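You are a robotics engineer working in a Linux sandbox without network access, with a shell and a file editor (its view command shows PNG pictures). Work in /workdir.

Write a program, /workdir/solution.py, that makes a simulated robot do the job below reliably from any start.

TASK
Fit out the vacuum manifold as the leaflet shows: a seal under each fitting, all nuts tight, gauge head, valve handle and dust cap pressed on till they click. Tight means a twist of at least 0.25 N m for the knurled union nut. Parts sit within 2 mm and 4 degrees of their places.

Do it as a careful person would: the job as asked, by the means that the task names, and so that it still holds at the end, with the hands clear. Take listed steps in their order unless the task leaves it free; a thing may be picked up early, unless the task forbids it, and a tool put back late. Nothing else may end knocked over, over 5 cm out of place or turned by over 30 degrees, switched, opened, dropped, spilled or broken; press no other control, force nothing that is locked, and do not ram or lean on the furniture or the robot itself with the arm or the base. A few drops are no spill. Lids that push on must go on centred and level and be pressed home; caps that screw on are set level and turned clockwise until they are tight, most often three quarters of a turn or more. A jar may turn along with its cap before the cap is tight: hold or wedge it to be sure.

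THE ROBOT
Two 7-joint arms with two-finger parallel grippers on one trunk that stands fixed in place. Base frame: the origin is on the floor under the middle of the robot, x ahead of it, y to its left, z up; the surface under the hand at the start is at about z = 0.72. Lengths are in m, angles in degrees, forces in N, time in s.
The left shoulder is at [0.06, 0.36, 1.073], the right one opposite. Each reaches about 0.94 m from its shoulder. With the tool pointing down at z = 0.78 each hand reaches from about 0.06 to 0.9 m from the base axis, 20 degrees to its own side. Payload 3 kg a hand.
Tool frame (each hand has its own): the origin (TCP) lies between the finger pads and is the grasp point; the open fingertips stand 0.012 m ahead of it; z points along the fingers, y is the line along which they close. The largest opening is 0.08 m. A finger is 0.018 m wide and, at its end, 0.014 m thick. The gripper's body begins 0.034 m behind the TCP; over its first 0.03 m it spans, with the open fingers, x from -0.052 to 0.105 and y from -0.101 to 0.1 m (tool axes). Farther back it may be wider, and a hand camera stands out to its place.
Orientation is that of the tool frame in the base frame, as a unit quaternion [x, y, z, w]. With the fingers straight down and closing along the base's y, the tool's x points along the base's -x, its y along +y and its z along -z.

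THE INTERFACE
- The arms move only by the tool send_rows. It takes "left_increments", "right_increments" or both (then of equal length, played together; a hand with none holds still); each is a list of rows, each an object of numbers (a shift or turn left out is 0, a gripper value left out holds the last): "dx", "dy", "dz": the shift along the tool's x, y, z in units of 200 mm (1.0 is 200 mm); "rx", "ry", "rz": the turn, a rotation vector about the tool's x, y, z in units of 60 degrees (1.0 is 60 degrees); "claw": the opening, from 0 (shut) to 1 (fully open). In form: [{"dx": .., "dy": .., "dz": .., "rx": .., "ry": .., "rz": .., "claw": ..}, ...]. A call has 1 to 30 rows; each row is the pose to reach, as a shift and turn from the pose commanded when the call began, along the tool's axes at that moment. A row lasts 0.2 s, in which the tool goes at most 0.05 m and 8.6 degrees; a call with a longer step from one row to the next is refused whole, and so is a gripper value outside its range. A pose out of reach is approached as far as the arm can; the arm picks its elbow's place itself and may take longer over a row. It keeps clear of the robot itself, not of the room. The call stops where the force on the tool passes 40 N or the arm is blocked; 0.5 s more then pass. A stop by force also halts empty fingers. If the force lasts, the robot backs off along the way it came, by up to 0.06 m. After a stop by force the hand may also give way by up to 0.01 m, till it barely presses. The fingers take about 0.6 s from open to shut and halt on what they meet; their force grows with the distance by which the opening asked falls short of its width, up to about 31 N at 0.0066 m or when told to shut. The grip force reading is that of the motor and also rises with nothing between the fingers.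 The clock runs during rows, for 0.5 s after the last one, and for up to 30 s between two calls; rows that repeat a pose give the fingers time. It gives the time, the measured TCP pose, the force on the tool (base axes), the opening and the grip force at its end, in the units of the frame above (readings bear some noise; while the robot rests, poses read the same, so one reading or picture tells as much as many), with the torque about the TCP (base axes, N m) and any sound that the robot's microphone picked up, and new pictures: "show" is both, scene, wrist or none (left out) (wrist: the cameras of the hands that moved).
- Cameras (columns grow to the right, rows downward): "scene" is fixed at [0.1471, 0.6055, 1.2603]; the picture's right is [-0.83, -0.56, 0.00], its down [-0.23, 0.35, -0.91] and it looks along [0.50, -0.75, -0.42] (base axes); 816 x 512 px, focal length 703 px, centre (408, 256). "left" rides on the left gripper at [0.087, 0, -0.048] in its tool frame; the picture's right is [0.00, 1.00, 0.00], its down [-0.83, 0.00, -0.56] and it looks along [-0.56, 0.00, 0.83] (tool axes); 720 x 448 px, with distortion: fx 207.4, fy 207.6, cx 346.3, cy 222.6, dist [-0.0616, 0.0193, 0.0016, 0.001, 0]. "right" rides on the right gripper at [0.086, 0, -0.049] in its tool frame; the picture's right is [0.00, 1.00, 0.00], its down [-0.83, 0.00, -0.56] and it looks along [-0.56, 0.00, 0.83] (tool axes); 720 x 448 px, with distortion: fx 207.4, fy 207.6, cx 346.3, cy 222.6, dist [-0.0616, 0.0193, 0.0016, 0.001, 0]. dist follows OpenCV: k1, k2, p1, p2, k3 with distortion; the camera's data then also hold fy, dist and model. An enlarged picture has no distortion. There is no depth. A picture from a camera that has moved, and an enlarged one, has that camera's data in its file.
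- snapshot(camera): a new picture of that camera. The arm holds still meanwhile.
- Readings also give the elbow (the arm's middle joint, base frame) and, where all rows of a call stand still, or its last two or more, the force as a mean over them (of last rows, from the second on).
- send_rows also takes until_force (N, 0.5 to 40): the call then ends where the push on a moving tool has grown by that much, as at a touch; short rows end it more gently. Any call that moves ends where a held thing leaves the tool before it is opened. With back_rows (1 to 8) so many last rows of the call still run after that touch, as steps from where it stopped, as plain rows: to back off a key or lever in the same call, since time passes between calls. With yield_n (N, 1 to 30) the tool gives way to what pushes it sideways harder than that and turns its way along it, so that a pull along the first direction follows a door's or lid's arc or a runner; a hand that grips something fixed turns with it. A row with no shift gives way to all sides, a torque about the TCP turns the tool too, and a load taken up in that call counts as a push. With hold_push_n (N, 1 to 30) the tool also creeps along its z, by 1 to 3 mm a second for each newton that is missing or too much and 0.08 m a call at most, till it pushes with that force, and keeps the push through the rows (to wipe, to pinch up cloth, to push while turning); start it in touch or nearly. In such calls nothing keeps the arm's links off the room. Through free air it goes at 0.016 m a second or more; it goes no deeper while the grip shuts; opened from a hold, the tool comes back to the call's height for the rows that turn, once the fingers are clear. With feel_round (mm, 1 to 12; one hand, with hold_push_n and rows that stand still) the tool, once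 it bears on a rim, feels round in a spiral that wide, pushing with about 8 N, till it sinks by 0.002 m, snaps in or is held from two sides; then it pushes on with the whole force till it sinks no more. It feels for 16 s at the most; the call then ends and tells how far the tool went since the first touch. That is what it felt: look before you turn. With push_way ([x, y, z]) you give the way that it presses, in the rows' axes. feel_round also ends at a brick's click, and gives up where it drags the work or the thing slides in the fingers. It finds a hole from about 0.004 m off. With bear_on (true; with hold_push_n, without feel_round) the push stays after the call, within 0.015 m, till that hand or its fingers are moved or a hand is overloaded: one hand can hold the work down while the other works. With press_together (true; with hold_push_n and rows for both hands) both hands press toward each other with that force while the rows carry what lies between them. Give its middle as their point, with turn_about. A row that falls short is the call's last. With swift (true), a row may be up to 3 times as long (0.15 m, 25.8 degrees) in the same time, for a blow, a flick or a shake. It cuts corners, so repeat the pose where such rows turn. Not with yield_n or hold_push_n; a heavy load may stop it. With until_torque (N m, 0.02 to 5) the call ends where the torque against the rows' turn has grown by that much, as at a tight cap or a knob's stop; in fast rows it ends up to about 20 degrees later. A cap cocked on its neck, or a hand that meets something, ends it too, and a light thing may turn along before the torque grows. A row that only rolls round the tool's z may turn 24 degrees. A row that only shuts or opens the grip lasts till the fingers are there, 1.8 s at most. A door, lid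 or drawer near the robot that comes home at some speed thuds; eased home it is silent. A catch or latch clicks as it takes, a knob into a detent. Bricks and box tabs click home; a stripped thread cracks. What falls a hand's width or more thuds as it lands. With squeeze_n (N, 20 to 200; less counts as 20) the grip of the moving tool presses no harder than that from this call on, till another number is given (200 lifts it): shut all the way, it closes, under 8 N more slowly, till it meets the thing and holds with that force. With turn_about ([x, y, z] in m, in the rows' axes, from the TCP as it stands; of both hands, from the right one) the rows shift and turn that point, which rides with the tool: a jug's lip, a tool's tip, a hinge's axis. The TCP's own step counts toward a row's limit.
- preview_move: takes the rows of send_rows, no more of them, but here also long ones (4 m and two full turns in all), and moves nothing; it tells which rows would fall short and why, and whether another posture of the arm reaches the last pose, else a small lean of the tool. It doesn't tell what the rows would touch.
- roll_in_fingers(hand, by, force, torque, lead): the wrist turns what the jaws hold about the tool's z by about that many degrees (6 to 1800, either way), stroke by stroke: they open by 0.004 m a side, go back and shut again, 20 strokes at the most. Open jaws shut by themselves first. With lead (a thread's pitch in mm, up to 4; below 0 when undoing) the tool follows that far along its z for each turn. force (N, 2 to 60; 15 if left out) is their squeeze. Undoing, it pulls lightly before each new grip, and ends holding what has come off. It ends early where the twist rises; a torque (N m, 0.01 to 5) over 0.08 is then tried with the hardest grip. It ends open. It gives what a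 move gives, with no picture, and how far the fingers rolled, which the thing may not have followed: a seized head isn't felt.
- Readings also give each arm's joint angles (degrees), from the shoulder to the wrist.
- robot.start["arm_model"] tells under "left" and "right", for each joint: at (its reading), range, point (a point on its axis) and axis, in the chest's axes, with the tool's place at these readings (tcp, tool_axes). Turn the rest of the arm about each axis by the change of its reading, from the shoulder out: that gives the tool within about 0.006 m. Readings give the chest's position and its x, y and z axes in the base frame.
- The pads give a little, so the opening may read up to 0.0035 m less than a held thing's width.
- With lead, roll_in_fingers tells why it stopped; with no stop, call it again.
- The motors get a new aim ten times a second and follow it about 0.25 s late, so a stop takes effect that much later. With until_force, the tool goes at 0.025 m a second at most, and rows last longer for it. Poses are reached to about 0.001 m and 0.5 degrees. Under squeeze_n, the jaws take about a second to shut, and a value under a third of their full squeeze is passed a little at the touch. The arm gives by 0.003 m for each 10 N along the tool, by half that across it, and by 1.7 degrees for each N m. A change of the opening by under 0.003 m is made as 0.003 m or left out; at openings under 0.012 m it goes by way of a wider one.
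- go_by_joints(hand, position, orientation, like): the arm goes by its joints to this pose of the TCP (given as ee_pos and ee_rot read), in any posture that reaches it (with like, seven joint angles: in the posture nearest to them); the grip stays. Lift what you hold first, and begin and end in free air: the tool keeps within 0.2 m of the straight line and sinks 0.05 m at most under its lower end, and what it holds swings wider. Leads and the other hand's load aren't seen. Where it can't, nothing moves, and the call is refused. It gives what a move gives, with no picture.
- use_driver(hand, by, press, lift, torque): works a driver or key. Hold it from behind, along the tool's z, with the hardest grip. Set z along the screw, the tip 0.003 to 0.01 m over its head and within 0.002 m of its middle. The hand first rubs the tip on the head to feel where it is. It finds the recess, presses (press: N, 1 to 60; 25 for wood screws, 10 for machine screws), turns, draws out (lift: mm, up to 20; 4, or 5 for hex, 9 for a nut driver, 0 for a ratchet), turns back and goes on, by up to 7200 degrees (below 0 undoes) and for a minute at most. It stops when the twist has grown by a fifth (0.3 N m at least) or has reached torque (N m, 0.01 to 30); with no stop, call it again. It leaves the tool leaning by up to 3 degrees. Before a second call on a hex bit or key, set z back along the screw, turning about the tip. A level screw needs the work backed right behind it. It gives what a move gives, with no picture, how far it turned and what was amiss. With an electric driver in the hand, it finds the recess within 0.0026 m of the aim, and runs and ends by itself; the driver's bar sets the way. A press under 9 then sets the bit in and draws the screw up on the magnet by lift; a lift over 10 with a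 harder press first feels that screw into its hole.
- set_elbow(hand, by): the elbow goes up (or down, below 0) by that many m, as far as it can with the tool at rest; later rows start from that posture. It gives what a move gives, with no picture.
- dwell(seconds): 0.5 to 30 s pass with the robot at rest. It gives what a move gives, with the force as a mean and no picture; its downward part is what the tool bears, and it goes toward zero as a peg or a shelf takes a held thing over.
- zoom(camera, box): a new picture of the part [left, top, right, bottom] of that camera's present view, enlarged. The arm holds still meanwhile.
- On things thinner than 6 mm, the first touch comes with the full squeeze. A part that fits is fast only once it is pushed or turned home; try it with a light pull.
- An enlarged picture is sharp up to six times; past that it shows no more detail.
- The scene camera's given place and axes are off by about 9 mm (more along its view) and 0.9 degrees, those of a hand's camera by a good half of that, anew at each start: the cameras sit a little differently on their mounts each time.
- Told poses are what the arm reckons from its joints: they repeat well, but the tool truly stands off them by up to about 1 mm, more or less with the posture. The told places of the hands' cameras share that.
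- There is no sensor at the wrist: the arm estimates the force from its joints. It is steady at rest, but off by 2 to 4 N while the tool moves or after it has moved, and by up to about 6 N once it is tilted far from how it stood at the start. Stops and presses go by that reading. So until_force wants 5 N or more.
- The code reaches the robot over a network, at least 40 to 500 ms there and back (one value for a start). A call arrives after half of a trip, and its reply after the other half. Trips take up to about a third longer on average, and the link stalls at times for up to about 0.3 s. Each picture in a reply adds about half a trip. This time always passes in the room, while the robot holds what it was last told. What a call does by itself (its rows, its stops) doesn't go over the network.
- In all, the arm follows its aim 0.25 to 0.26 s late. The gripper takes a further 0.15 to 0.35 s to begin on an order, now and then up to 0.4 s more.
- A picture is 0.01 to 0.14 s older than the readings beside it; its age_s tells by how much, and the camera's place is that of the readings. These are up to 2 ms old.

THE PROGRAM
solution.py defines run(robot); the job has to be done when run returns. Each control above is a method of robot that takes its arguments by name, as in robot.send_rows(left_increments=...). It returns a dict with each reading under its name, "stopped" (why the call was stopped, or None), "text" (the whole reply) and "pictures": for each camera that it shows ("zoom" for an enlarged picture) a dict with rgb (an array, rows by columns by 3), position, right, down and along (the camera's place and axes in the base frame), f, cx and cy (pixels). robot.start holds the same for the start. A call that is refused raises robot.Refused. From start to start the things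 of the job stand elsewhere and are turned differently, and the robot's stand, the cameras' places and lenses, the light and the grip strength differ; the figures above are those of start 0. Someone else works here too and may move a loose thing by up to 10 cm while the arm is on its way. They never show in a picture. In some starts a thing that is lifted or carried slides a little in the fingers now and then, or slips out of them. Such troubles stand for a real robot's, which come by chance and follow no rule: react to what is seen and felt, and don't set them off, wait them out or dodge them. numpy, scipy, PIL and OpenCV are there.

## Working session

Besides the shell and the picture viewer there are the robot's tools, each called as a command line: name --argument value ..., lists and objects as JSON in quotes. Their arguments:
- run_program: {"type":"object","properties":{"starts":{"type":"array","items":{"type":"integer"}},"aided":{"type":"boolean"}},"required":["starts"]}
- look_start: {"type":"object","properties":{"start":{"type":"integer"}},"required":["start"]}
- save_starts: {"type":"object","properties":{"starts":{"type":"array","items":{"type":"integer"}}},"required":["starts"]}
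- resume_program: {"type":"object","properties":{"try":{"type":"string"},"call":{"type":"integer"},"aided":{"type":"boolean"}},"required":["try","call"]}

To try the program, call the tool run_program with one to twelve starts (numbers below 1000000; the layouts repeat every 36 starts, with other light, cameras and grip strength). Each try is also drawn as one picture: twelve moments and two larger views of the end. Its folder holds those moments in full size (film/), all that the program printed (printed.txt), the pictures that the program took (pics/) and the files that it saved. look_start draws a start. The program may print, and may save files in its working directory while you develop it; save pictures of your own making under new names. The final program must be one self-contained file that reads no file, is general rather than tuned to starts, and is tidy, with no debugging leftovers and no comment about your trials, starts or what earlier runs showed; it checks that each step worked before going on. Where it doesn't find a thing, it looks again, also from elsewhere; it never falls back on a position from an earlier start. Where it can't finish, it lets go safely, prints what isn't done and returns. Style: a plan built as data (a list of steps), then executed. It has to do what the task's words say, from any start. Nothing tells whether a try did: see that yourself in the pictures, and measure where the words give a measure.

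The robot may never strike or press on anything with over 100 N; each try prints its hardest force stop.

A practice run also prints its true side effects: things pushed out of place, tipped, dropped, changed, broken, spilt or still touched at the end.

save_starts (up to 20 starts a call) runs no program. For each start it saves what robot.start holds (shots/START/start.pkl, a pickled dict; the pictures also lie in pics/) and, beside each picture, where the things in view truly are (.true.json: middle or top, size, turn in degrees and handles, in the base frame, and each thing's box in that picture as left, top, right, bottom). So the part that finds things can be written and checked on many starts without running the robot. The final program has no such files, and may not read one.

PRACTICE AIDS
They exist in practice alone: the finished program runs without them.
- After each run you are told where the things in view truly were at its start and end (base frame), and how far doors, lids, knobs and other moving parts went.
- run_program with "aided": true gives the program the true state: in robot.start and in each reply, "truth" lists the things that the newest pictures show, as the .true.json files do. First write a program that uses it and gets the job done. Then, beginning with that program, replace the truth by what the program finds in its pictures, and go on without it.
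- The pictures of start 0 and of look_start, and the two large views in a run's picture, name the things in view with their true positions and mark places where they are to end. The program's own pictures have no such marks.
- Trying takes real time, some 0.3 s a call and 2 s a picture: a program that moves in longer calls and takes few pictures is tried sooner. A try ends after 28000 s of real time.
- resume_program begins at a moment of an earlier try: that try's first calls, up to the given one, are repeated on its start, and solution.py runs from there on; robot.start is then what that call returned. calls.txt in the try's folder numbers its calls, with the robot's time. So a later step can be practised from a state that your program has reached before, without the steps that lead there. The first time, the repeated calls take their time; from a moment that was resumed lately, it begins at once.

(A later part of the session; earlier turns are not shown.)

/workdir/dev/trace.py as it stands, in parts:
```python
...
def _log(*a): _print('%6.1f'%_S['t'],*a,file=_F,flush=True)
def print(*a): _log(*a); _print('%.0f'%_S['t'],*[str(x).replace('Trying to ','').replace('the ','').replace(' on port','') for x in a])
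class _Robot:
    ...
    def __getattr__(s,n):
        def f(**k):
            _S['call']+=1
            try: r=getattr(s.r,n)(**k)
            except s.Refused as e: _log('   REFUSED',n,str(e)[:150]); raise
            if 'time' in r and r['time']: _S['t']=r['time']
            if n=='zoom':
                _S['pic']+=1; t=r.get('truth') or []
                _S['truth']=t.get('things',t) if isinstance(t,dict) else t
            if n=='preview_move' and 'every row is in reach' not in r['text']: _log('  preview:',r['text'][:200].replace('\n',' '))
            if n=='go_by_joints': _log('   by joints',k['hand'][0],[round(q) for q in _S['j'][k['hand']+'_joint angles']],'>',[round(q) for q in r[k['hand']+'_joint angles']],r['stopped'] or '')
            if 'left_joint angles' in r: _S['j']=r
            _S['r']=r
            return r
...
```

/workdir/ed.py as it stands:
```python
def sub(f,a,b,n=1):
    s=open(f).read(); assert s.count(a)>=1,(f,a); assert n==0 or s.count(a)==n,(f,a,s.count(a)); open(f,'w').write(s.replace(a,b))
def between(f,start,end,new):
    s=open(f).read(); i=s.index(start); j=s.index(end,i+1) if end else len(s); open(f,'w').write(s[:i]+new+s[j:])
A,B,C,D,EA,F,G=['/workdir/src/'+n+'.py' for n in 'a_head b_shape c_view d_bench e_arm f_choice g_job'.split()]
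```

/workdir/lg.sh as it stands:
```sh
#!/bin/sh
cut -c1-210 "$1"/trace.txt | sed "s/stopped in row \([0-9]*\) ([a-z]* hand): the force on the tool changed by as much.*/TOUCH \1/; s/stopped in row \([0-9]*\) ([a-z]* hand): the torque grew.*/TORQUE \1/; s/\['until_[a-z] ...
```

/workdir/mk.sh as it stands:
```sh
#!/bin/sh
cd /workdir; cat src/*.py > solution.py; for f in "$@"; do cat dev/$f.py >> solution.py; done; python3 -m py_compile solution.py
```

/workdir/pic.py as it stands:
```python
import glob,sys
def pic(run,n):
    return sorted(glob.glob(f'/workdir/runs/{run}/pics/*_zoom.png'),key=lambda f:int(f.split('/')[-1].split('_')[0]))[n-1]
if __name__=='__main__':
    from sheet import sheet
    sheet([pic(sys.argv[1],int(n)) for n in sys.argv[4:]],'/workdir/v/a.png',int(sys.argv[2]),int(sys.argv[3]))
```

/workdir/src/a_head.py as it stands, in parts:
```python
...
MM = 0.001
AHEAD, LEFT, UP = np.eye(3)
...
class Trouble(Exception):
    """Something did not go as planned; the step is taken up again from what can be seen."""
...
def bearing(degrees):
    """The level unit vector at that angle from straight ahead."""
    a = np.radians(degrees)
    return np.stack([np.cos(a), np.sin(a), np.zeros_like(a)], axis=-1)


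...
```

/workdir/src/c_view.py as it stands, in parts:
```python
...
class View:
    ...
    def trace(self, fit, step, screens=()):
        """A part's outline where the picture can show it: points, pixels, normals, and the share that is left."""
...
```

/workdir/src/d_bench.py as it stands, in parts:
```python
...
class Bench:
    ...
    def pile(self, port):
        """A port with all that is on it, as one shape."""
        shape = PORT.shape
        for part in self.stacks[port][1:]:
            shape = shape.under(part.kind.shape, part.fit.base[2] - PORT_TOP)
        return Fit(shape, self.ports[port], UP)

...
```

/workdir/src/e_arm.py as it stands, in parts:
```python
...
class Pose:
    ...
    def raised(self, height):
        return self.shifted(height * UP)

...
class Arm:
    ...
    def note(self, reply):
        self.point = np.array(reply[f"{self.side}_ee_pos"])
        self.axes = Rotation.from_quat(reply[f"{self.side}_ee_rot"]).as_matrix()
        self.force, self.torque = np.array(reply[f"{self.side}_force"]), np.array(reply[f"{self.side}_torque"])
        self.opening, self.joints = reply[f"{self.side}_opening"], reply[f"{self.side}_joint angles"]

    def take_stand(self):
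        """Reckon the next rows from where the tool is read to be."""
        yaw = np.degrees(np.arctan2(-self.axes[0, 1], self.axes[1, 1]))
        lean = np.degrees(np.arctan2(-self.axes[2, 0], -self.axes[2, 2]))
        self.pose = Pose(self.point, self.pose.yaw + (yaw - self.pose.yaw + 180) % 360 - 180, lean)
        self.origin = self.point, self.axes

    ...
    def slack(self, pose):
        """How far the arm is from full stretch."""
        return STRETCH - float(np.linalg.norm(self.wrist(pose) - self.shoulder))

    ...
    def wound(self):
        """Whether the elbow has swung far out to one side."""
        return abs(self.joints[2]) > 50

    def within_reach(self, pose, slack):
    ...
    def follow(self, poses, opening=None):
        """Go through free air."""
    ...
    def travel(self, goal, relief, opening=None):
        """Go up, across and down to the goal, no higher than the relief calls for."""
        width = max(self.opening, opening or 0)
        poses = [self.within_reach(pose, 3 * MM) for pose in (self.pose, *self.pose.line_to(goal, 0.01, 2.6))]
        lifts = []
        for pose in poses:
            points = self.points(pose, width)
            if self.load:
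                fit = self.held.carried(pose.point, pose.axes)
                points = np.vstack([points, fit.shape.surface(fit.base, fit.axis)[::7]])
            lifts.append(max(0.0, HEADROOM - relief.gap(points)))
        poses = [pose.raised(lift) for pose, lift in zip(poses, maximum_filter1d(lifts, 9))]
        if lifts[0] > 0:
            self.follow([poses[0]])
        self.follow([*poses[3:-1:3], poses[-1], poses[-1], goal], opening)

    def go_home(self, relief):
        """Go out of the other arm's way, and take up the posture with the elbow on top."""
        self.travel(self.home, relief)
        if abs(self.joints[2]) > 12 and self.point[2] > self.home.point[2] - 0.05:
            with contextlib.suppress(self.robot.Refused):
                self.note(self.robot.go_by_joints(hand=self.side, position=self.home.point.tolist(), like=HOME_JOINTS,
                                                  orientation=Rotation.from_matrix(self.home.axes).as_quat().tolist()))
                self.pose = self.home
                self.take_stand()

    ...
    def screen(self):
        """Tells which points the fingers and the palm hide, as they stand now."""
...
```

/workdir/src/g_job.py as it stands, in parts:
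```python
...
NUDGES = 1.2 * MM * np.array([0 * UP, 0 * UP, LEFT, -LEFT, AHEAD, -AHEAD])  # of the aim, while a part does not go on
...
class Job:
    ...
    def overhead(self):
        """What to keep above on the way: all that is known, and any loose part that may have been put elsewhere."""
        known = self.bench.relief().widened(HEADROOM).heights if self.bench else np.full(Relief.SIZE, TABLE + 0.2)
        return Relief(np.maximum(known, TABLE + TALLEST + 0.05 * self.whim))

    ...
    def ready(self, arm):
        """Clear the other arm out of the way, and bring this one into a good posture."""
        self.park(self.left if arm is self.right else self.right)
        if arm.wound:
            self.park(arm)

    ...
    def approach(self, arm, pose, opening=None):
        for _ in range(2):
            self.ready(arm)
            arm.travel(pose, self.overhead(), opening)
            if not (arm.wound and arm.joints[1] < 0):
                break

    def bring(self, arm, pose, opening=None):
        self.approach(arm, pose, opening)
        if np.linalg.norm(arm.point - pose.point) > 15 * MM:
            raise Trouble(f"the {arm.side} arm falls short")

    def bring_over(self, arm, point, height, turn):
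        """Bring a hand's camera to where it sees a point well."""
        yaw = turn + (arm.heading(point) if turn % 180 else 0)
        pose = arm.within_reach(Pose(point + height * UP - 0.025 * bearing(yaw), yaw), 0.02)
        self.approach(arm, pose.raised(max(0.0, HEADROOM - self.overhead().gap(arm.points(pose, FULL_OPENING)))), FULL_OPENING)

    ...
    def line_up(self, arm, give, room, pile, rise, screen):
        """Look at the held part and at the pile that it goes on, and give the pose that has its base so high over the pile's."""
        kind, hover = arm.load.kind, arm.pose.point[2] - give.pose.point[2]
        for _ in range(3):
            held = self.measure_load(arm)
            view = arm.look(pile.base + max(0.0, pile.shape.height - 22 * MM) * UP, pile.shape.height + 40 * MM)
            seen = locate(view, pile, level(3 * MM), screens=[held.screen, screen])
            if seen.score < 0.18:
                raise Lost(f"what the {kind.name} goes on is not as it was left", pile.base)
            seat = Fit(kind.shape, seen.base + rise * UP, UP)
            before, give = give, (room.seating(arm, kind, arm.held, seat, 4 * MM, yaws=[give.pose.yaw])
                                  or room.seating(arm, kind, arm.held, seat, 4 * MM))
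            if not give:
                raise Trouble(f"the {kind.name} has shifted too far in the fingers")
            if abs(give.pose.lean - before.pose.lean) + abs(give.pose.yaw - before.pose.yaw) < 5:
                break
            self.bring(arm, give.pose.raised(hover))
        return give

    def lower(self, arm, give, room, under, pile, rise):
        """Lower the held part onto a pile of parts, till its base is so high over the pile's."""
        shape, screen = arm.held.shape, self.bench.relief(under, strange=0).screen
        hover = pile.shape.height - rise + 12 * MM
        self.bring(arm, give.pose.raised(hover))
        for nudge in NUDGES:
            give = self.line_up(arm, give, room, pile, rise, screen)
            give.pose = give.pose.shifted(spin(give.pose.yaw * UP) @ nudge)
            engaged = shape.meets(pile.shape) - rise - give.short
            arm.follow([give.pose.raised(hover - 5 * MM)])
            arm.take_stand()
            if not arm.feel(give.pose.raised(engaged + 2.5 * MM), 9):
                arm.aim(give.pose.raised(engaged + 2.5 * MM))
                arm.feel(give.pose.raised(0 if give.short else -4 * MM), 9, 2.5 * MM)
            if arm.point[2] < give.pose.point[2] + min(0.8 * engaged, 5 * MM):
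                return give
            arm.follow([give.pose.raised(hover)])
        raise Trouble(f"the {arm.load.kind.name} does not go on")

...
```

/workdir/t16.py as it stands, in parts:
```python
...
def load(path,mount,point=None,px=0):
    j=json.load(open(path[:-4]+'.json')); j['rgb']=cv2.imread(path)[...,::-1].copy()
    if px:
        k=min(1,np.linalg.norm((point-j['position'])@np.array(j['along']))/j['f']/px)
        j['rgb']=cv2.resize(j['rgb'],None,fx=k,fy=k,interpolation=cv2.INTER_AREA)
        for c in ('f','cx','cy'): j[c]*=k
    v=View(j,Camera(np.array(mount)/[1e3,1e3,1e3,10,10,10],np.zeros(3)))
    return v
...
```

View /workdir/v/a.png

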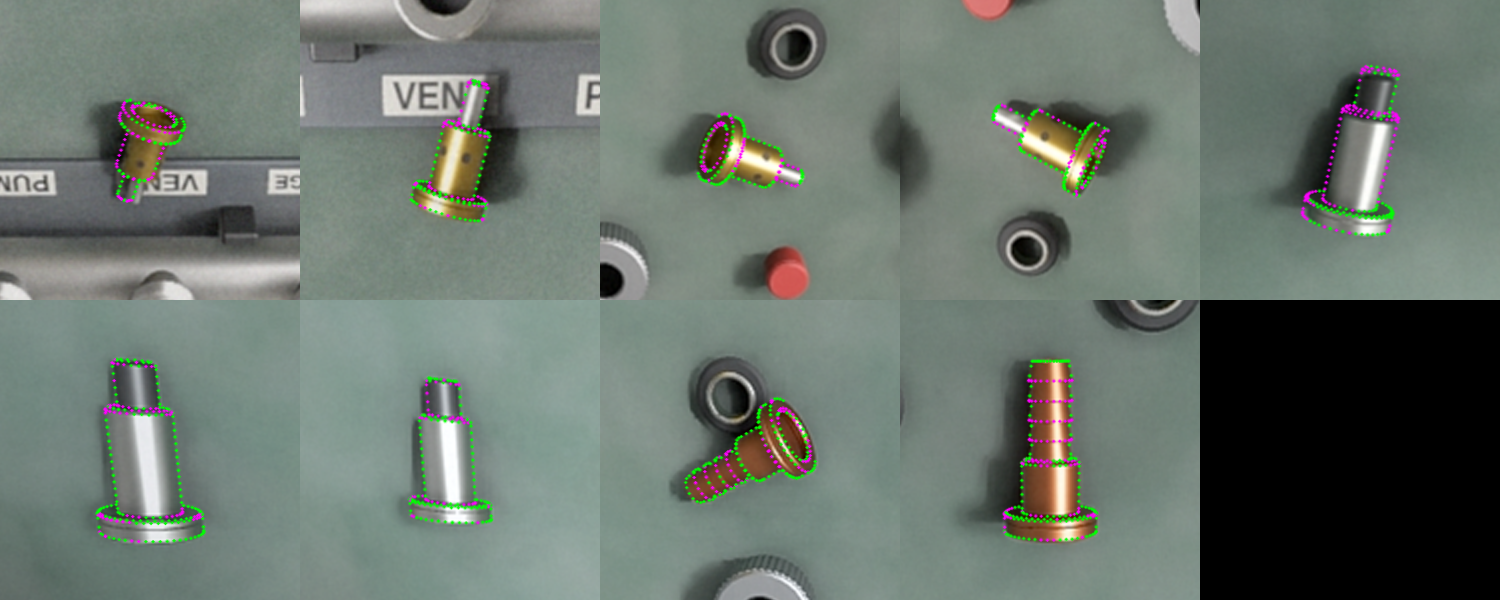

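```bash
cd /workdir && python3 pic.py 025_start8 2 700 40 41 && ./lg.sh runs/025_start8 | grep "load #\|carry sensor" | tail -22
```

```text
 288.3 carry sensor tube [640. -110. 720.] ax [0. 0. 1.] r y0 l28 c1.1 > r y0 l28 c3.1 held [4.2 0. 16.9] call 165
 322.7 load #44 0.05 sh 0.65 moved [0. 0. 0.] turn 0.0 err [4. 1. 15.6] tilt 0
 337.1 carry sensor tube [640. -115. 720.] ax [0. 0. 1.] r y20 l28 c1.2 > r y0 l28 c3.1 held [4.2 0. 16.9] call 184
 372.6 load #47 0.05 sh 0.70 moved [0. 0. 0.] turn 0.0 err [0.5 1.7 16.7] tilt 0
 389.9 carry sensor tube [625. 130. 720.] ax [0. 0. 1.] r y40 l28 c1.2 > r y0 l28 c3.1 held [4.2 0. 16.9] call 202
 427.9 load #50 0.04 sh 0.64 moved [0. 0. 0.] turn 0.0 err [5.5 -1.2 16.8] tilt 0
 458.4 carry sensor tube [465. -270. 720.] ax [0. 0. 1.] r y130 l28 c1.4 > r y0 l28 c3.6 held [4.2 0. 16.9] call 224
 507.0 load #53 0.05 sh 0.73 moved [0. 0. 0.] turn 0.0 err [5.2 -0.8 10.5] tilt 0
 524.5 carry sensor tube [580. 180. 720.] ax [0. 0. 1.] r y10 l28 c1.2 > r y0 l28 c3.6 held [4.2 0. 16.9] call 246
 563.0 load #56 0.01 sh 0.69 moved [0. 0. 0.] turn 0.0 err [1.3 -0.2 13.9] tilt 1
 592.1 carry sensor tube [495. -250. 720.] ax [0. 0. 1.] r y120 l28 c1.4 > r y0 l28 c3.5 held [4.2 0. 16.9] call 266
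 637.5 load #59 0.06 sh 0.64 moved [0. 0. 0.] turn 0.0 err [3.3 -1.1 14.6] tilt 0
 655.2 carry sensor tube [570. 180. 720.] ax [0. 0. 1.] r y60 l28 c1.2 > r y0 l28 c3.5 held [4.2 0. 16.9] call 287
 692.1 load #62 0.05 sh 0.73 moved [0. 0. 0.] turn 0.0 err [9.5 -1. 11.5] tilt 1
 707.1 carry sensor tube [640. -115. 720.] ax [0. 0. 1.] r y80 l28 c1.3 > r y0 l28 c4.4 held [4.2 0. 16.9] call 306
 742.8 load #65 0.05 sh 0.71 moved [0. 0. 0.] turn 0.0 err [5.5 -0.3 13.5] tilt 0
 773.5 carry sensor tube [460. 125. 720.] ax [0. 0. 1.] r y140 l28 c1.5 > r y0 l28 c3.8 held [4.2 0. 16.9] call 328
 817.9 load #68 0.03 sh 0.77 moved [0. 0. 0.] turn 0.0 err [-1.3 -2.1 9.3] tilt 0
 833.9 carry sensor tube [640. -110. 720.] ax [0. 0. 1.] r y80 l28 c1.3 > r y0 l28 c4.4 held [4.2 0. 16.9] call 348
 876.7 load #71 0.04 sh 0.63 moved [0. 0. 0.] turn 0.0 err [0.7 -0.4 14.6] tilt 1
 906.8 carry sensor tube [460. -270. 720.] ax [0. 0. 1.] r y160 l28 c1.6 > r y0 l28 c4.5 held [4.2 0. 16.9] call 371
 953.3 load #74 0.05 sh 0.73 moved [0. 0. 0.] turn 0.0 err [6.5 -0.6 12.5] tilt 0
```

View /workdir/v/a.png

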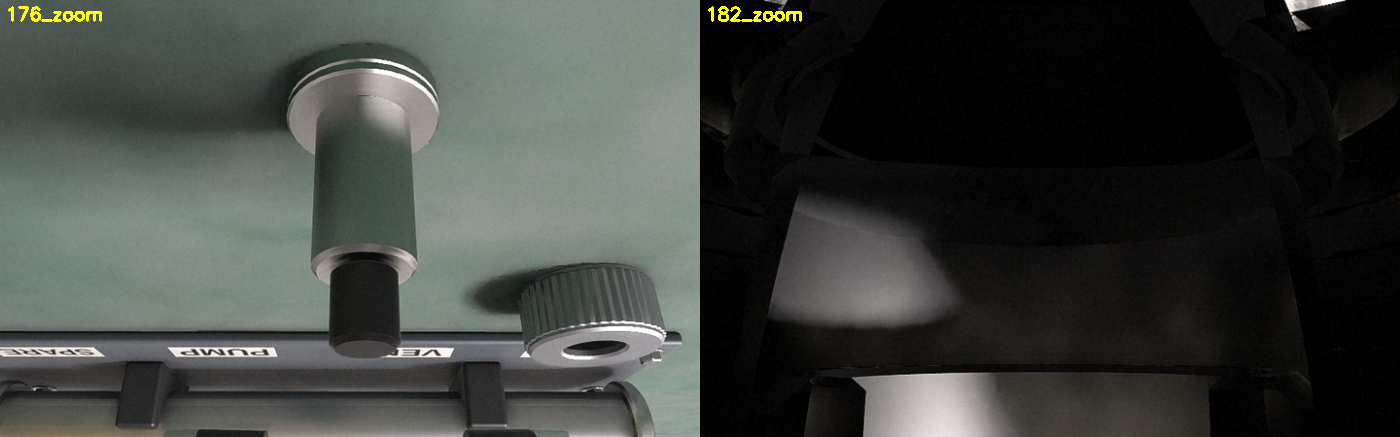

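```bash
cd /workdir && ls runs/025_start8/film; cat runs/025_start8/pics/182_zoom.json; python3 - <<'E'
import pickle,numpy as np,cv2
b=pickle.load(open('/workdir/runs/025_start8/bench.pkl','rb'))
f=b['fixed']; 
print((f[int((0.90-0.15)*1000):int((1.1-0.15)*1000):10,int((-0.109+0.95)*1000)]-0.72).round(3))
im=np.clip((f-0.72)*2500,0,255).astype(np.uint8); im=cv2.cvtColor(im,cv2.COLOR_GRAY2BGR); im[b['strange']]=(0,0,200)
for n,p,a,s in b['parts']: cv2.circle(im,(int((p[1]+0.95)*1000),int((p[0]-0.15)*1000)),12,(0,255,0),1)
cv2.imwrite('/workdir/v/b.png',im[::-1,::-1][::2,::2])
E
```

```text
00_0s.png
01_24s.png
02_69s.png
03_112s.png
04_149s.png
05_185s.png
06_276s.png
07_383s.png
08_484s.png
09_616s.png
10_855s.png
11_978s.png
{"position": [0.7922, -0.1077, 0.792], "right": [0.0003, 1.0, 0.0026], "down": [0.4628, -0.0024, 0.8865], "along": [0.8865, 0.0009, -0.4628], "f": 613.4, "cx": 366.4, "cy": 35.5, "age_s": 0.025}[0.    0.    0.    0.    0.    0.    0.01  0.031 0.052 0.073 0.094 0.115
 0.136 0.157 0.178 0.199 0.22  0.241 0.262 0.27 ]
```

View /workdir/runs/025_start8/film.png

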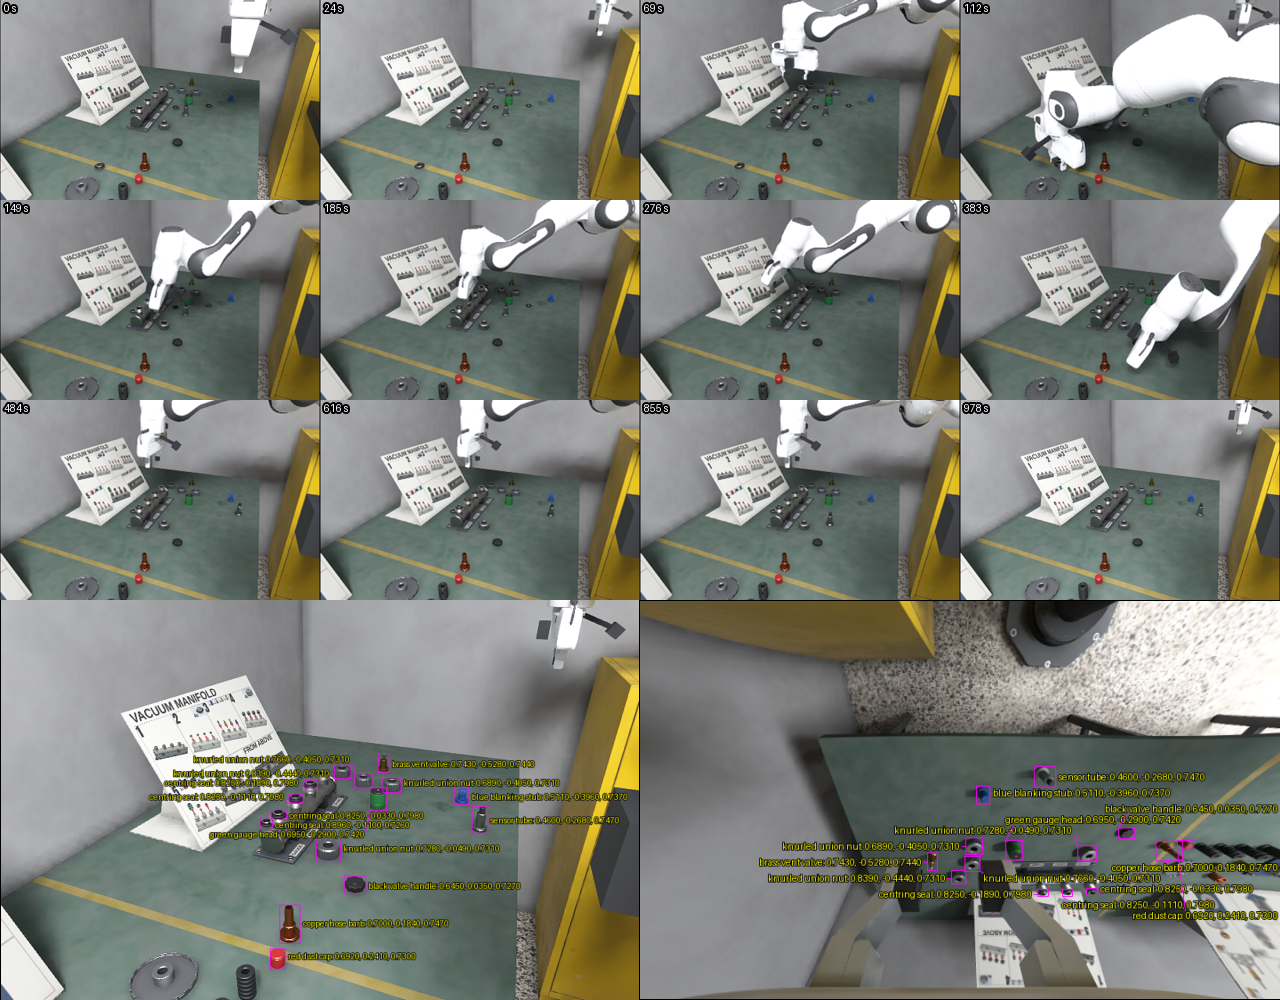

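View /workdir/v/b.png

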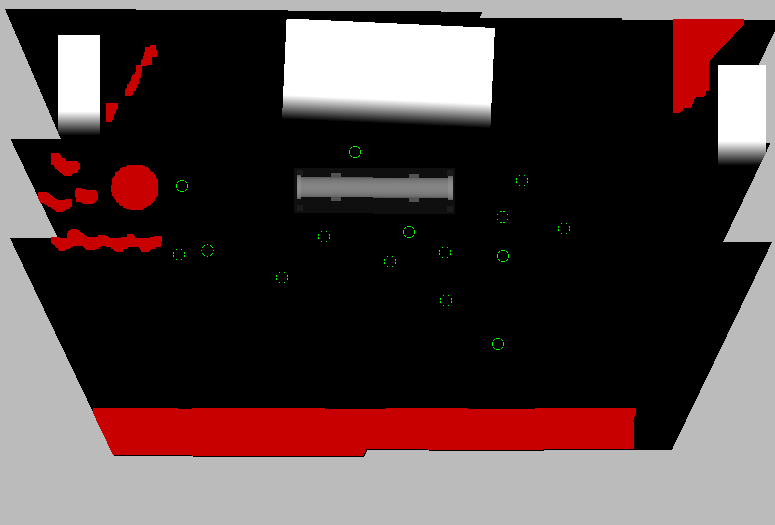

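```bash
cd /workdir && cat > e1.py <<'E'
from ed import *
sub(EA,'''        """Whether the elbow has swung far out to one side."""
        return abs(self.joints[2]) > 50
''','''        """Whether the shoulder has turned the wrong way round, or is about to."""
        return abs(self.joints[2]) > 50 and self.joints[1] < 15
''')
sub(EA,'''            self.follow([poses[0]])
''','''            self.follow([poses[0]])
        if abs(self.joints[2]) > 30 and self.joints[1] >= 15:
            self.raise_elbow()
''')
sub(EA,'''    def go_home(self, relief):''','''    def raise_elbow(self):
        with contextlib.suppress(self.robot.Refused):
            self.note(self.robot.set_elbow(hand=self.side, by=0.3))
            self.take_stand()

    def go_home(self, relief):''')
sub(G,'''            if not (arm.wound and arm.joints[1] < 0):''','''            if not arm.wound or arm.slack(pose) > 0.25:''')
sub(G,'''        self.bring(arm, give.pose.raised(hover))
        for nudge in NUDGES:''','''        rim = pile.base + pile.shape.height * UP + 12 * MM * bearing(np.arange(0, 360, 30))
        eye = give.pose.point + give.pose.axes @ arm.eye
        outlook = next((height for height in hover + np.arange(0, 0.13, 0.01) if screen(rim, eye + height * UP).mean() < 0.3), hover)
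        self.bring(arm, give.pose.raised(outlook))
        for nudge in NUDGES:''')
sub(G,'''            arm.follow([give.pose.raised(hover)])
        raise Trouble(f"the {arm.load.kind.name} does not go on")''','''            arm.follow([give.pose.raised(outlook)])
        raise Trouble(f"the {arm.load.kind.name} does not go on")''')
E
python3 e1.py; python3 - <<'E'
s=open('/workdir/dev/trace.py').read()
s=s.replace("if n=='go_by_joints': _log('   by joints'","if n=='go_by_joints' or n=='set_elbow': _log('   '+n")
open('/workdir/dev/trace.py','w').write(s)
E
./mk.sh trace; for s in 19 4 6; do echo == $s; ./lg.sh runs/025_start$s | grep -v "preview:\|wound\|by joints" | grep -A14 "slipped" | grep -v "send\|recheck" | cut -c1-170 | head -40; done; ./lg.sh runs/025_start19 | grep -v "preview:\|wound\|by joints\|recheck" | awk '$1>870' | cut -c1-170 | head -40
```

```text
== 19
 109.0 Trying to clear the way: the dust cap slipped out of the right hand.
 110.3 STEP clear the way call 50
 110.3 STEP set the seal on port GAUGE call 50
 113.9 recognised ['plainly'] [('dust cap', ([638.9, -109.6, 720. ]), ([0., 0., 1.]), '0.59', 'err [-0.1 -1.6 0. ] tilt 180')]
 113.9 searched; missing pic 20
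 129.9 carry seal [574.4 57.4 720. ] ax [0. 0. 1.] r y0 l0 c0.0 > r y0 l-0 c0.0 held [0. 0. 9.] call 57
 135.7 inspect #22 ['0.69', '0.73'] (([574.2, 56.6, 720. ]), 0) err [1.2 -1.4 0. ] tilt 0
 144.8 load #23 0.55 sh 0.90 moved [0.3 0.4 -0. ] turn 0.5 err [0.3 -1.5 0.7] tilt 1
 144.8 pile #24 0.49 sh 0.86 [-0.2 0.3 0. ] seat z 806.6
== 4
 349.3 Trying to set the blanking stub on port SPARE: the blanking stub slipped out of the right hand.
 350.6 STEP set the blanking stub on port SPARE call 242
 353.4 recognised ['plainly'] [('blanking stub', ([777. , -410.8, 736.6]), ([0.2, -1. , -0.2]), '0.70', 'err [-0.6 -1. -0.2] tilt 103')]
 353.4 searched; missing pic 66
 358.3 carry blanking stub [777. -410.8 736.6] ax [0.2 -1. -0.2] r y102 l0 c0.2 > ASIDE r y0 l0 c9.0 held [-6.8 -0. 4.4] call 247
 364.2 inspect #68 ['0.45', '0.54'] (([777.3, -410.9, 736.6]), 103) err [-0.2 -1.1 -0.2] tilt 103
 369.8 Trying to set the blanking stub on port SPARE: the blanking stub slipped out of the right hand.
 371.1 STEP set the blanking stub on port SPARE call 254
 375.8 recognised ['plainly'] [('blanking stub', ([779. , -415.2, 736.6]), ([0.3, -0.9, -0.2]), '0.69', 'err [-0.8 -1. -0.2] tilt 103')]
 375.8 searched; missing pic 69
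 380.7 carry blanking stub [779. -415.2 736.6] ax [0.3 -0.9 -0.2] r y108 l0 c0.2 > ASIDE r y10 l0 c9.1 held [-6.8 -0. 4.4] call 260
 386.7 inspect #71 ['0.43', '0.52'] (([779.3, -415.6, 736.6]), 103) err [-0.8 -1.4 -0.2] tilt 103
 402.8 STEP set the blanking stub on port SPARE call 271
 406.3 carry blanking stub [481.3 -267.1 736.6] ax [-1. -0.2 -0.2] r y10 l0 c0.0 > ASIDE r y0 l0 c12.0 held [-6.8 -0. 1.4] call 275
--
 736.0 Trying to set the union nut on port PUMP: the union nut slipped out of the right hand.
 737.3 STEP set the union nut on port PUMP call 494
 739.9 recognised ['plainly'] [('union nut', ([684.6, -323.4, 720. ]), ([0., 0., 1.]), '0.51', 'err [-0.4 -1.4 0.4] tilt 0')]
 739.9 searched; missing pic 97
 744.1 carry union nut [684.6 -323.4 720. ] ax [0. 0. 1.] r y0 l0 c0.0 > r y0 l-0 c0.0 held [0. 0. 16.6] call 499
 747.9 inspect #99 ['0.61', '0.26', '0.61'] (([684.7, -323.5, 720. ]), 0) err [-0.3 -1.5 0.4] tilt 0
 757.4 load #100 0.72 sh 0.89 moved [0.4 -1.9 -0.2] turn 0.4 err [-0.3 -2.3 0.4] tilt 0
 757.4 pile #101 0.42 sh 0.88 [-0. -0.2 0. ] seat z 825.9
 766.6 confirm #102 0.66 sh 0.77 [-0.1 -0.2 -0.1] tilt 0.4 err [-0.2 -1.6 0.6] tilt 0
 766.6 STEP tighten the union nut on port PUMP call 517
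== 6
 880.7 Trying to set the gauge head on port GAUGE: the gauge head slipped out of the right hand.
 882.1 STEP set the gauge head on port GAUGE call 631
 884.9 recognised ['plainly'] [('gauge head', ([547.1, -362.6, 720. ]), ([0., 0., 1.]), '0.68', 'err [-0.9 -0.6 0.4] tilt 0')]
 884.9 searched; missing pic 106
 889.2 carry gauge head [547.1 -362.6 720. ] ax [0. 0. 1.] r y0 l0 c0.0 > r y0 l-0 c0.0 held [0. 0. 6.6] call 636
 892.3 inspect #108 ['0.64', '0.18', '0.79'] (([548. , -363.4, 720.5]), 0) err [0.1 -1.3 0.9] tilt 0
 905.5 load #109 0.69 sh 0.82 moved [-0.1 -0.9 -0.5] turn 0.1 err [-0. -0.4 1.7] tilt 0
 905.5 pile #110 0.48 sh 0.85 [-0.5 0.2 0. ] seat z 873.9
 915.0 confirm #111 0.77 sh 1.00 [0.2 0.2 0.8] tilt 0.2 err [1.1 -0.3 1.5] tilt 0
 874.7 send r n7 z 852.7 yaw 40 e [0.6 0.8 4. ] f [-1.6 1. 3. ] tz 0.15 w 33.9 TOUCH 7
 875.9 send r n1 z 852.6 yaw 40 e [-1. -0.5 -0.1] f [-0.8 2.2 2.7] tz 0.07 w 44.9 
 876.7 send r n1 z 877.5 yaw 40 e [-0.7 -0.5 -0.2] f [-1.1 0.2 0.1] tz 0.18 w 44.9 
 876.7 confirm #98 0.37 sh 1.00 [-0.9 0.9 0. ] tilt 1.2 err [-0.7 -0.9 0. ] tilt 0
 876.7 STEP press home the valve handle on port VENT call 600
 878.2 send r n1 z 886.9 yaw 40 e [-0.2 -0.2 -0.3] f [-0.8 2.1 -0.3] tz -0.06 w 44.9 
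 885.5 send r n28 z 864.1 yaw 0 e [1.1 -0.2 31.6] f [-1.7 -0.2 3.7] tz 0.19 w 0.0 TOUCH 18
 886.9 send r n1 z 887.8 yaw 0 e [-0.9 0.3 -0.7] f [-1.2 -0.9 -0.3] tz 0.01 w 50.2 
 886.9 STEP set the dust cap on port PUMP call 605
 890.0 carry dust cap [638.9 -109.6 720. ] ax [0. 0. 1.] r y0 l0 c0.0 > r y0 l-0 c0.0 held [0. 0. 4.] call 609
 893.4 inspect #100 ['0.49', '0.62', '0.37'] (([639.3, -109.3, 740. ]), 180) err [0.3 -1.3 0. ] tilt 180
 893.4 Trying to set the dust cap on port PUMP: the dust cap lies otherwise than it seemed.
 893.4 STEP set the dust cap on port PUMP call 611
 897.3 carry dust cap [639.3 -109.3 740. ] ax [0. 0. -1.] r y0 l28 c1.1 > ASIDE r y30 l-52 c12.1 held [-0.5 0. 8.1] call 615
 905.4 inspect #102 ['0.46', '0.34', '0.51'] (([641.2, -109.1, 740. ]), 180) err [2.2 -1.1 0. ] tilt 180
 909.3 send r n1 z 736.5 yaw 0 e [0.1 -0.1 -0.4] f [-0.6 -0.9 2.2] tz 0.25 w 19.4 
 918.6 send r n16 z 735.5 yaw 30 e [-0.1 -0.5 4.5] f [-0.3 0. 2.7] tz 0.29 w 19.4 TOUCH 16
 919.9 send r n1 z 735.5 yaw 30 e [0. 0. 0.] f [-0.4 0. 1.6] tz 0.28 w 30.4 
 920.7 STEP set the dust cap on port PUMP call 626
 924.4 carry dust cap [493.7 -105. 730.3] ax [-0.9 -0.5 -0. ] r y30 l28 c1.2 > ASIDE r y30 l-52 c7.6 held [-0.9 -0. 9.5] call 630
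 932.8 inspect #104 ['0.42', '0.30', '0.76'] (([497.2, -100.9, 729.4]), 90) err [0.5 -0.9 -0.6] tilt 89
 932.8 Trying to set the dust cap on port PUMP: the dust cap lies otherwise than it seemed.
 932.8 STEP set the dust cap on port PUMP call 632
 946.0 carry dust cap [497.2 -100.9 729.4] ax [-0.9 -0.5 0. ] r y30 l28 c1.3 > ASIDE r y50 l-52 c7.6 held [-0.9 0. 9.5] call 639
 953.6 inspect #106 ['0.71', '0.53', '0.72'] (([497.6, -100.9, 729.4]), 90) err [1. -0.9 -0.6] tilt 89
 956.9 send r n1 z 737.5 yaw 30 e [0. -0.2 0.1] f [0. 0.7 2.8] tz -0.03 w 19.7 
 966.6 send r n16 z 736.4 yaw 50 e [0. -0.5 4.4] f [1.4 1.5 2.2] tz 0.16 w 19.7 TOUCH 16
 967.9 send r n1 z 736.4 yaw 50 e [0. 0. 0.] f [1.5 1.8 1.4] tz 0.15 w 30.7 
 968.7 STEP set the dust cap on port PUMP call 649
 981.3 carry dust cap [455. -170. 720.] ax [0. 0. 1.] r y10 l0 c0.0 > r y-10 l-0 c0.0 held [0. 0. 4.] call 656
 984.6 inspect #108 ['0.71', '0.35', '0.80'] (([456.4, -169.5, 720. ]), 0) err [0.4 -1.5 0. ] tilt 0
 989.7 send r n1 z 734.1 yaw 10 e [0.1 -0.6 0.1] f [-0.1 -0.5 2.8] tz -0.13 w 20.0 
 996.8 load #109 0.70 sh 0.61 moved [-0. 0.5 0.3] turn 0.2 err [-0.1 -1.2 -0.3] tilt 0
 996.8 pile #110 0.41 sh 0.99 [0.2 0.3 0. ] seat z 853.2
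1004.0 send r n9 z 853.2 yaw -10 e [0.6 -0.5 4. ] f [-0.9 1.9 7.8] tz -0.08 w 19.7 
1005.6 send r n1 z 853.3 yaw -10 e [0.6 -0.5 4.1] f [-2.1 1.8 2.7] tz 0.04 w 30.7 
1006.4 confirm #111 0.78 sh 1.00 [1.3 -0.2 -0.1] tilt 0.4 err [1. -1. -0.3] tilt 0
1006.4 STEP press home the dust cap on port PUMP call 677
1014.1 send r n28 z 870.0 yaw -0 e [0.4 0.2 32.2] f [-1.9 0.8 5. ] tz 0.12 w 0.0 TOUCH 17
1015.4 send r n1 z 893.2 yaw 0 e [-0.5 -0.2 -0.6] f [0.6 1.9 1.3] tz 0.03 w 49.9 
```

```bash
cd /workdir && cat > e1.py <<'E'
from ed import *
between(G,'    def approach(self, arm','    def bring_over(','''    def approach(self, arm, pose, opening=None):
        self.ready(arm)
        arm.travel(pose, self.overhead(), opening)

    def bring(self, arm, pose, opening=None):
        self.approach(arm, pose, opening)
        if arm.wound:
            self.approach(arm, pose, opening)
        if np.linalg.norm(arm.point - pose.point) > 15 * MM:
            raise Trouble(f"the {arm.side} arm falls short")

''')
E
python3 e1.py; ./mk.sh trace; ./lg.sh runs/025_start4 | grep -v "wound\|by joints\|recheck" | awk '$1>400 && $1<540' | cut -c1-170 | head -40; cat t20.py | head -40; cat t18.py | head -30
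```

```text
 400.7 send r n16 z 736.6 yaw 10 e [-0.5 -0.7 5.4] f [-0.5 1.4 0.9] tz 0.14 w 17.7 TOUCH 15
 402.0 send r n1 z 736.6 yaw 10 e [-0.1 0.1 0. ] f [-0.4 -0.3 -1.2] tz 0.01 w 28.5 
 402.8 STEP set the blanking stub on port SPARE call 271
 406.3 carry blanking stub [481.3 -267.1 736.6] ax [-1. -0.2 -0.2] r y10 l0 c0.0 > ASIDE r y0 l0 c12.0 held [-6.8 -0. 1.4] call 275
 412.0 inspect #73 ['0.53', '0.58'] (([481.2, -269.4, 736.6]), 103) err [-1.1 -2.3 -0.2] tilt 103
 416.6 send r n1 z 734.5 yaw 10 e [0.2 -0.6 0.3] f [1. 2.3 0. ] tz 0.05 w 17.7 
 424.0 send r n16 z 735.8 yaw -0 e [0.2 -0.6 7.6] f [0.9 1.8 -0.7] tz 0.03 w 17.7 TOUCH 14
 425.3 send r n1 z 735.7 yaw -0 e [0. 0. -0.1] f [1.1 1.9 -1.3] tz 0.05 w 28.5 
 426.1 STEP set the blanking stub on port SPARE call 286
 436.5 carry blanking stub [476.6 -270. 736.6] ax [-1. 0. -0.2] l y-180 l-44 c2.5 > ASIDE l y-80 l40 c11.2 held [0. 0. 12.6] call 292
 443.1 inspect #75 ['0.45', '0.48'] (([478.4, -271.7, 736.6]), 103) err [-0.2 -1.7 -0.2] tilt 103
 449.0 send l n1 z 741.5 yaw -180 e [-0.7 0.1 -0.3] f [-1.7 1.1 0.4] tz 0.24 w 17.7 
 459.4 send l n16 z 751.8 yaw -80 e [0. -0.3 7.2] f [-1.2 1.6 0.4] tz -0.04 w 17.7 TOUCH 15
 460.7 send l n1 z 751.7 yaw -80 e [0. 0. -0.1] f [-1.1 1.4 0. ] tz -0.06 w 28.5 
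 461.5 STEP set the blanking stub on port SPARE call 305
 477.8 carry blanking stub [460. -270. 720.] ax [0. 0. 1.] r y-10 l0 c0.0 > r y-10 l-0 c0.0 held [0. 0. 10.] call 311
 481.0 inspect #77 ['0.57', '0.63'] (([459.1, -263.7, 720. ]), 0) err [-0.9 -1.7 0. ] tilt 0
 481.0 Trying to set the blanking stub on port SPARE: the blanking stub lies otherwise than it seemed.
 481.0 STEP set the blanking stub on port SPARE call 313
 484.7 carry blanking stub [459.1 -263.7 720. ] ax [0. 0. 1.] r y20 l0 c0.1 > r y20 l-0 c0.1 held [0. 0. 10.] call 317
 487.9 inspect #79 ['0.64', '0.68'] (([459.5, -263.6, 720. ]), 0) err [-0.5 -1.6 0. ] tilt 0
 492.1 send r n1 z 747.2 yaw 20 e [0.2 -0.2 0.2] f [-0.5 0.9 -0.2] tz 0.19 w 18.2 
 498.8 load #80 0.46 sh 0.74 moved [-1.7 -1.4 2.1] turn 1.4 err [1.3 -1.2 -2.5] tilt 1
 498.8 pile #81 0.54 sh 0.91 [-0.6 0.1 0. ] seat z 829.2
 503.9 send r n1 z 827.3 yaw 20 e [0.4 0.1 2.1] f [0.9 -1.3 1.8] tz 0.04 w 29.0 
 504.7 confirm #82 0.63 sh 0.88 [-1.1 -0.3 0.1] tilt 0.8 err [-0.5 -1.7 0.1] tilt 0
 504.7 STEP set the union nut on port GAUGE call 334
 509.1 carry union nut [651.5 -19.5 720. ] ax [0. 0. 1.] r y0 l0 c0.0 > r y0 l-0 c0.0 held [0. 0. 16.6] call 338
 513.3 inspect #84 ['0.59', '0.25', '0.64'] (([650.7, -20. , 720. ]), 0) err [-0.3 -2. 0.4] tilt 0
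 517.5 send r n1 z 748.4 yaw 0 e [0.4 0.3 0.4] f [0.3 -1.4 0.5] tz -0.06 w 44.4 
 522.2 load #85 0.71 sh 0.89 moved [-0.2 -2.1 -0.7] turn 0.5 err [-0.8 -1.7 0.6] tilt 0
 522.2 pile #86 0.43 sh 0.86 [1.4 -0.8 0. ] seat z 821.0
 530.5 send r n14 z 821.3 yaw 0 e [-0.2 0.1 4.3] f [-0.4 1.1 -0.3] tz 0.06 w 43.9 TOUCH 14
 531.5 send r n1 z 821.3 yaw 0 e [0. 0. 0.] f [-0.2 1.3 -0.4] tz 0.03 w 55.0 
 532.3 confirm #87 0.68 sh 0.72 [1.3 -0. 0.3] tilt 0.4 err [-0.1 -1.5 1. ] tilt 0
 532.3 STEP tighten the union nut on port GAUGE call 355
from t18 import *
j,ms=bench_of('019_start19'); b=j.bench
for kind in (SENSOR,VALVE,BARB,STUB,NUT,HEAD,HANDLE,CAP):
    part=next(p for p in b.parts if p.kind is kind); old=part.fit
    spot=j.free_spot(old.base,[part]); out=[]
    for ax in [kind.resting_axes()[k] for k in (-24,-12)]+[-UP]*(kind.lying==90):
        part.fit=Fit(kind.shape,spot+kind.shape.lift(ax)*UP-kind.shape.middle*ax*[1,1,0],ax); t=time.time()
        w=j.plan_carry(part,[j.aside(part)])
        out.append((desc(w[0]),desc(w[1]),round(w[1].rest.axis[2],1),'res %.0f'%(upright_lean(w[0].held)-w[1].pose.lean),'%.0fs'%(time.time()-t)) if w else None)
    print(kind.name,spot[:2],out,flush=True); part.fit=old
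# offline: identify lying parts in recorded pictures, and plan their recovery
from t12 import *
from t14 import load
from pic import pic
def bench_of(run):
    B=pickle.load(open(f'runs/{run}/bench.pkl','rb')); i=int(run.split('start')[1]); j=Job(FakeRobot(i%36 if i%36 in (0,) else 0)); Bench.note_leaflets=lambda s,v:None
    b=j.bench=Bench(B['P'],[]); b.fixed=B['fixed']; _,lb,st,_=cv2.connectedComponentsWithStats(B['strange'].astype(np.uint8)); b.strange=B['strange']&(st[lb,4]>625)
    for n,base,ax,sc in B['parts']:
        p=next(p for p in b.missing() if p.kind.name==n); p.fit=Fit(p.kind.shape,base,ax,sc)
    j.table=Delaunay([p[:2] for p in (*b.ports,*(q.fit.base for q in b.loose()))])
    l=[x for x in open(f'runs/{run}/trace.txt') if ' survey [' in x][0]
    ms=[np.array([float(v) for v in s.split('])')[0].split(',')]) for s in l.split('array([')[1:]]
    return j,ms
def table(run,ns): return np.median([load(pic(run,n)[:-4],np.zeros(6)).logs(1.0)[::4,::4] for n in ns],axis=(0,1,2))
if __name__=='__main__':
  ims=[]
  for run,kind,ns,side in (('019_start19',VALVE,(49,50,52,53),0),('019_start21',SENSOR,(44,49,50),1)):
    j,ms=bench_of(run); b=j.bench; tb=table(run,range(1,7) if side==0 else range(7,10))
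    part=next(p for p in b.parts if p.kind is kind)
    for n in ns:
        v=load(pic(run,n)[:-4],ms[side]); v.camera.table=tb; part.fit=None; t=time.time()
        identify(b,[v],plainly=True); print(run,n,part.fit and (part.fit.centre,part.fit.axis,round(part.fit.score,2)),'%.1fs'%(time.time()-t))
        if part.fit:
            ims.append(draw(v,[part.fit],2,(300,300)))
            t=time.time(); w=j.plan_carry(part,[j.aside(part)]); print('   ',w and (desc(w[0]),desc(w[1]),w[1].rest.axis,upright_lean(w[0].held),w[0].held.centre),'%.1fs'%(time.time()-t))
  tile(ims,4,'v/a.png')
```

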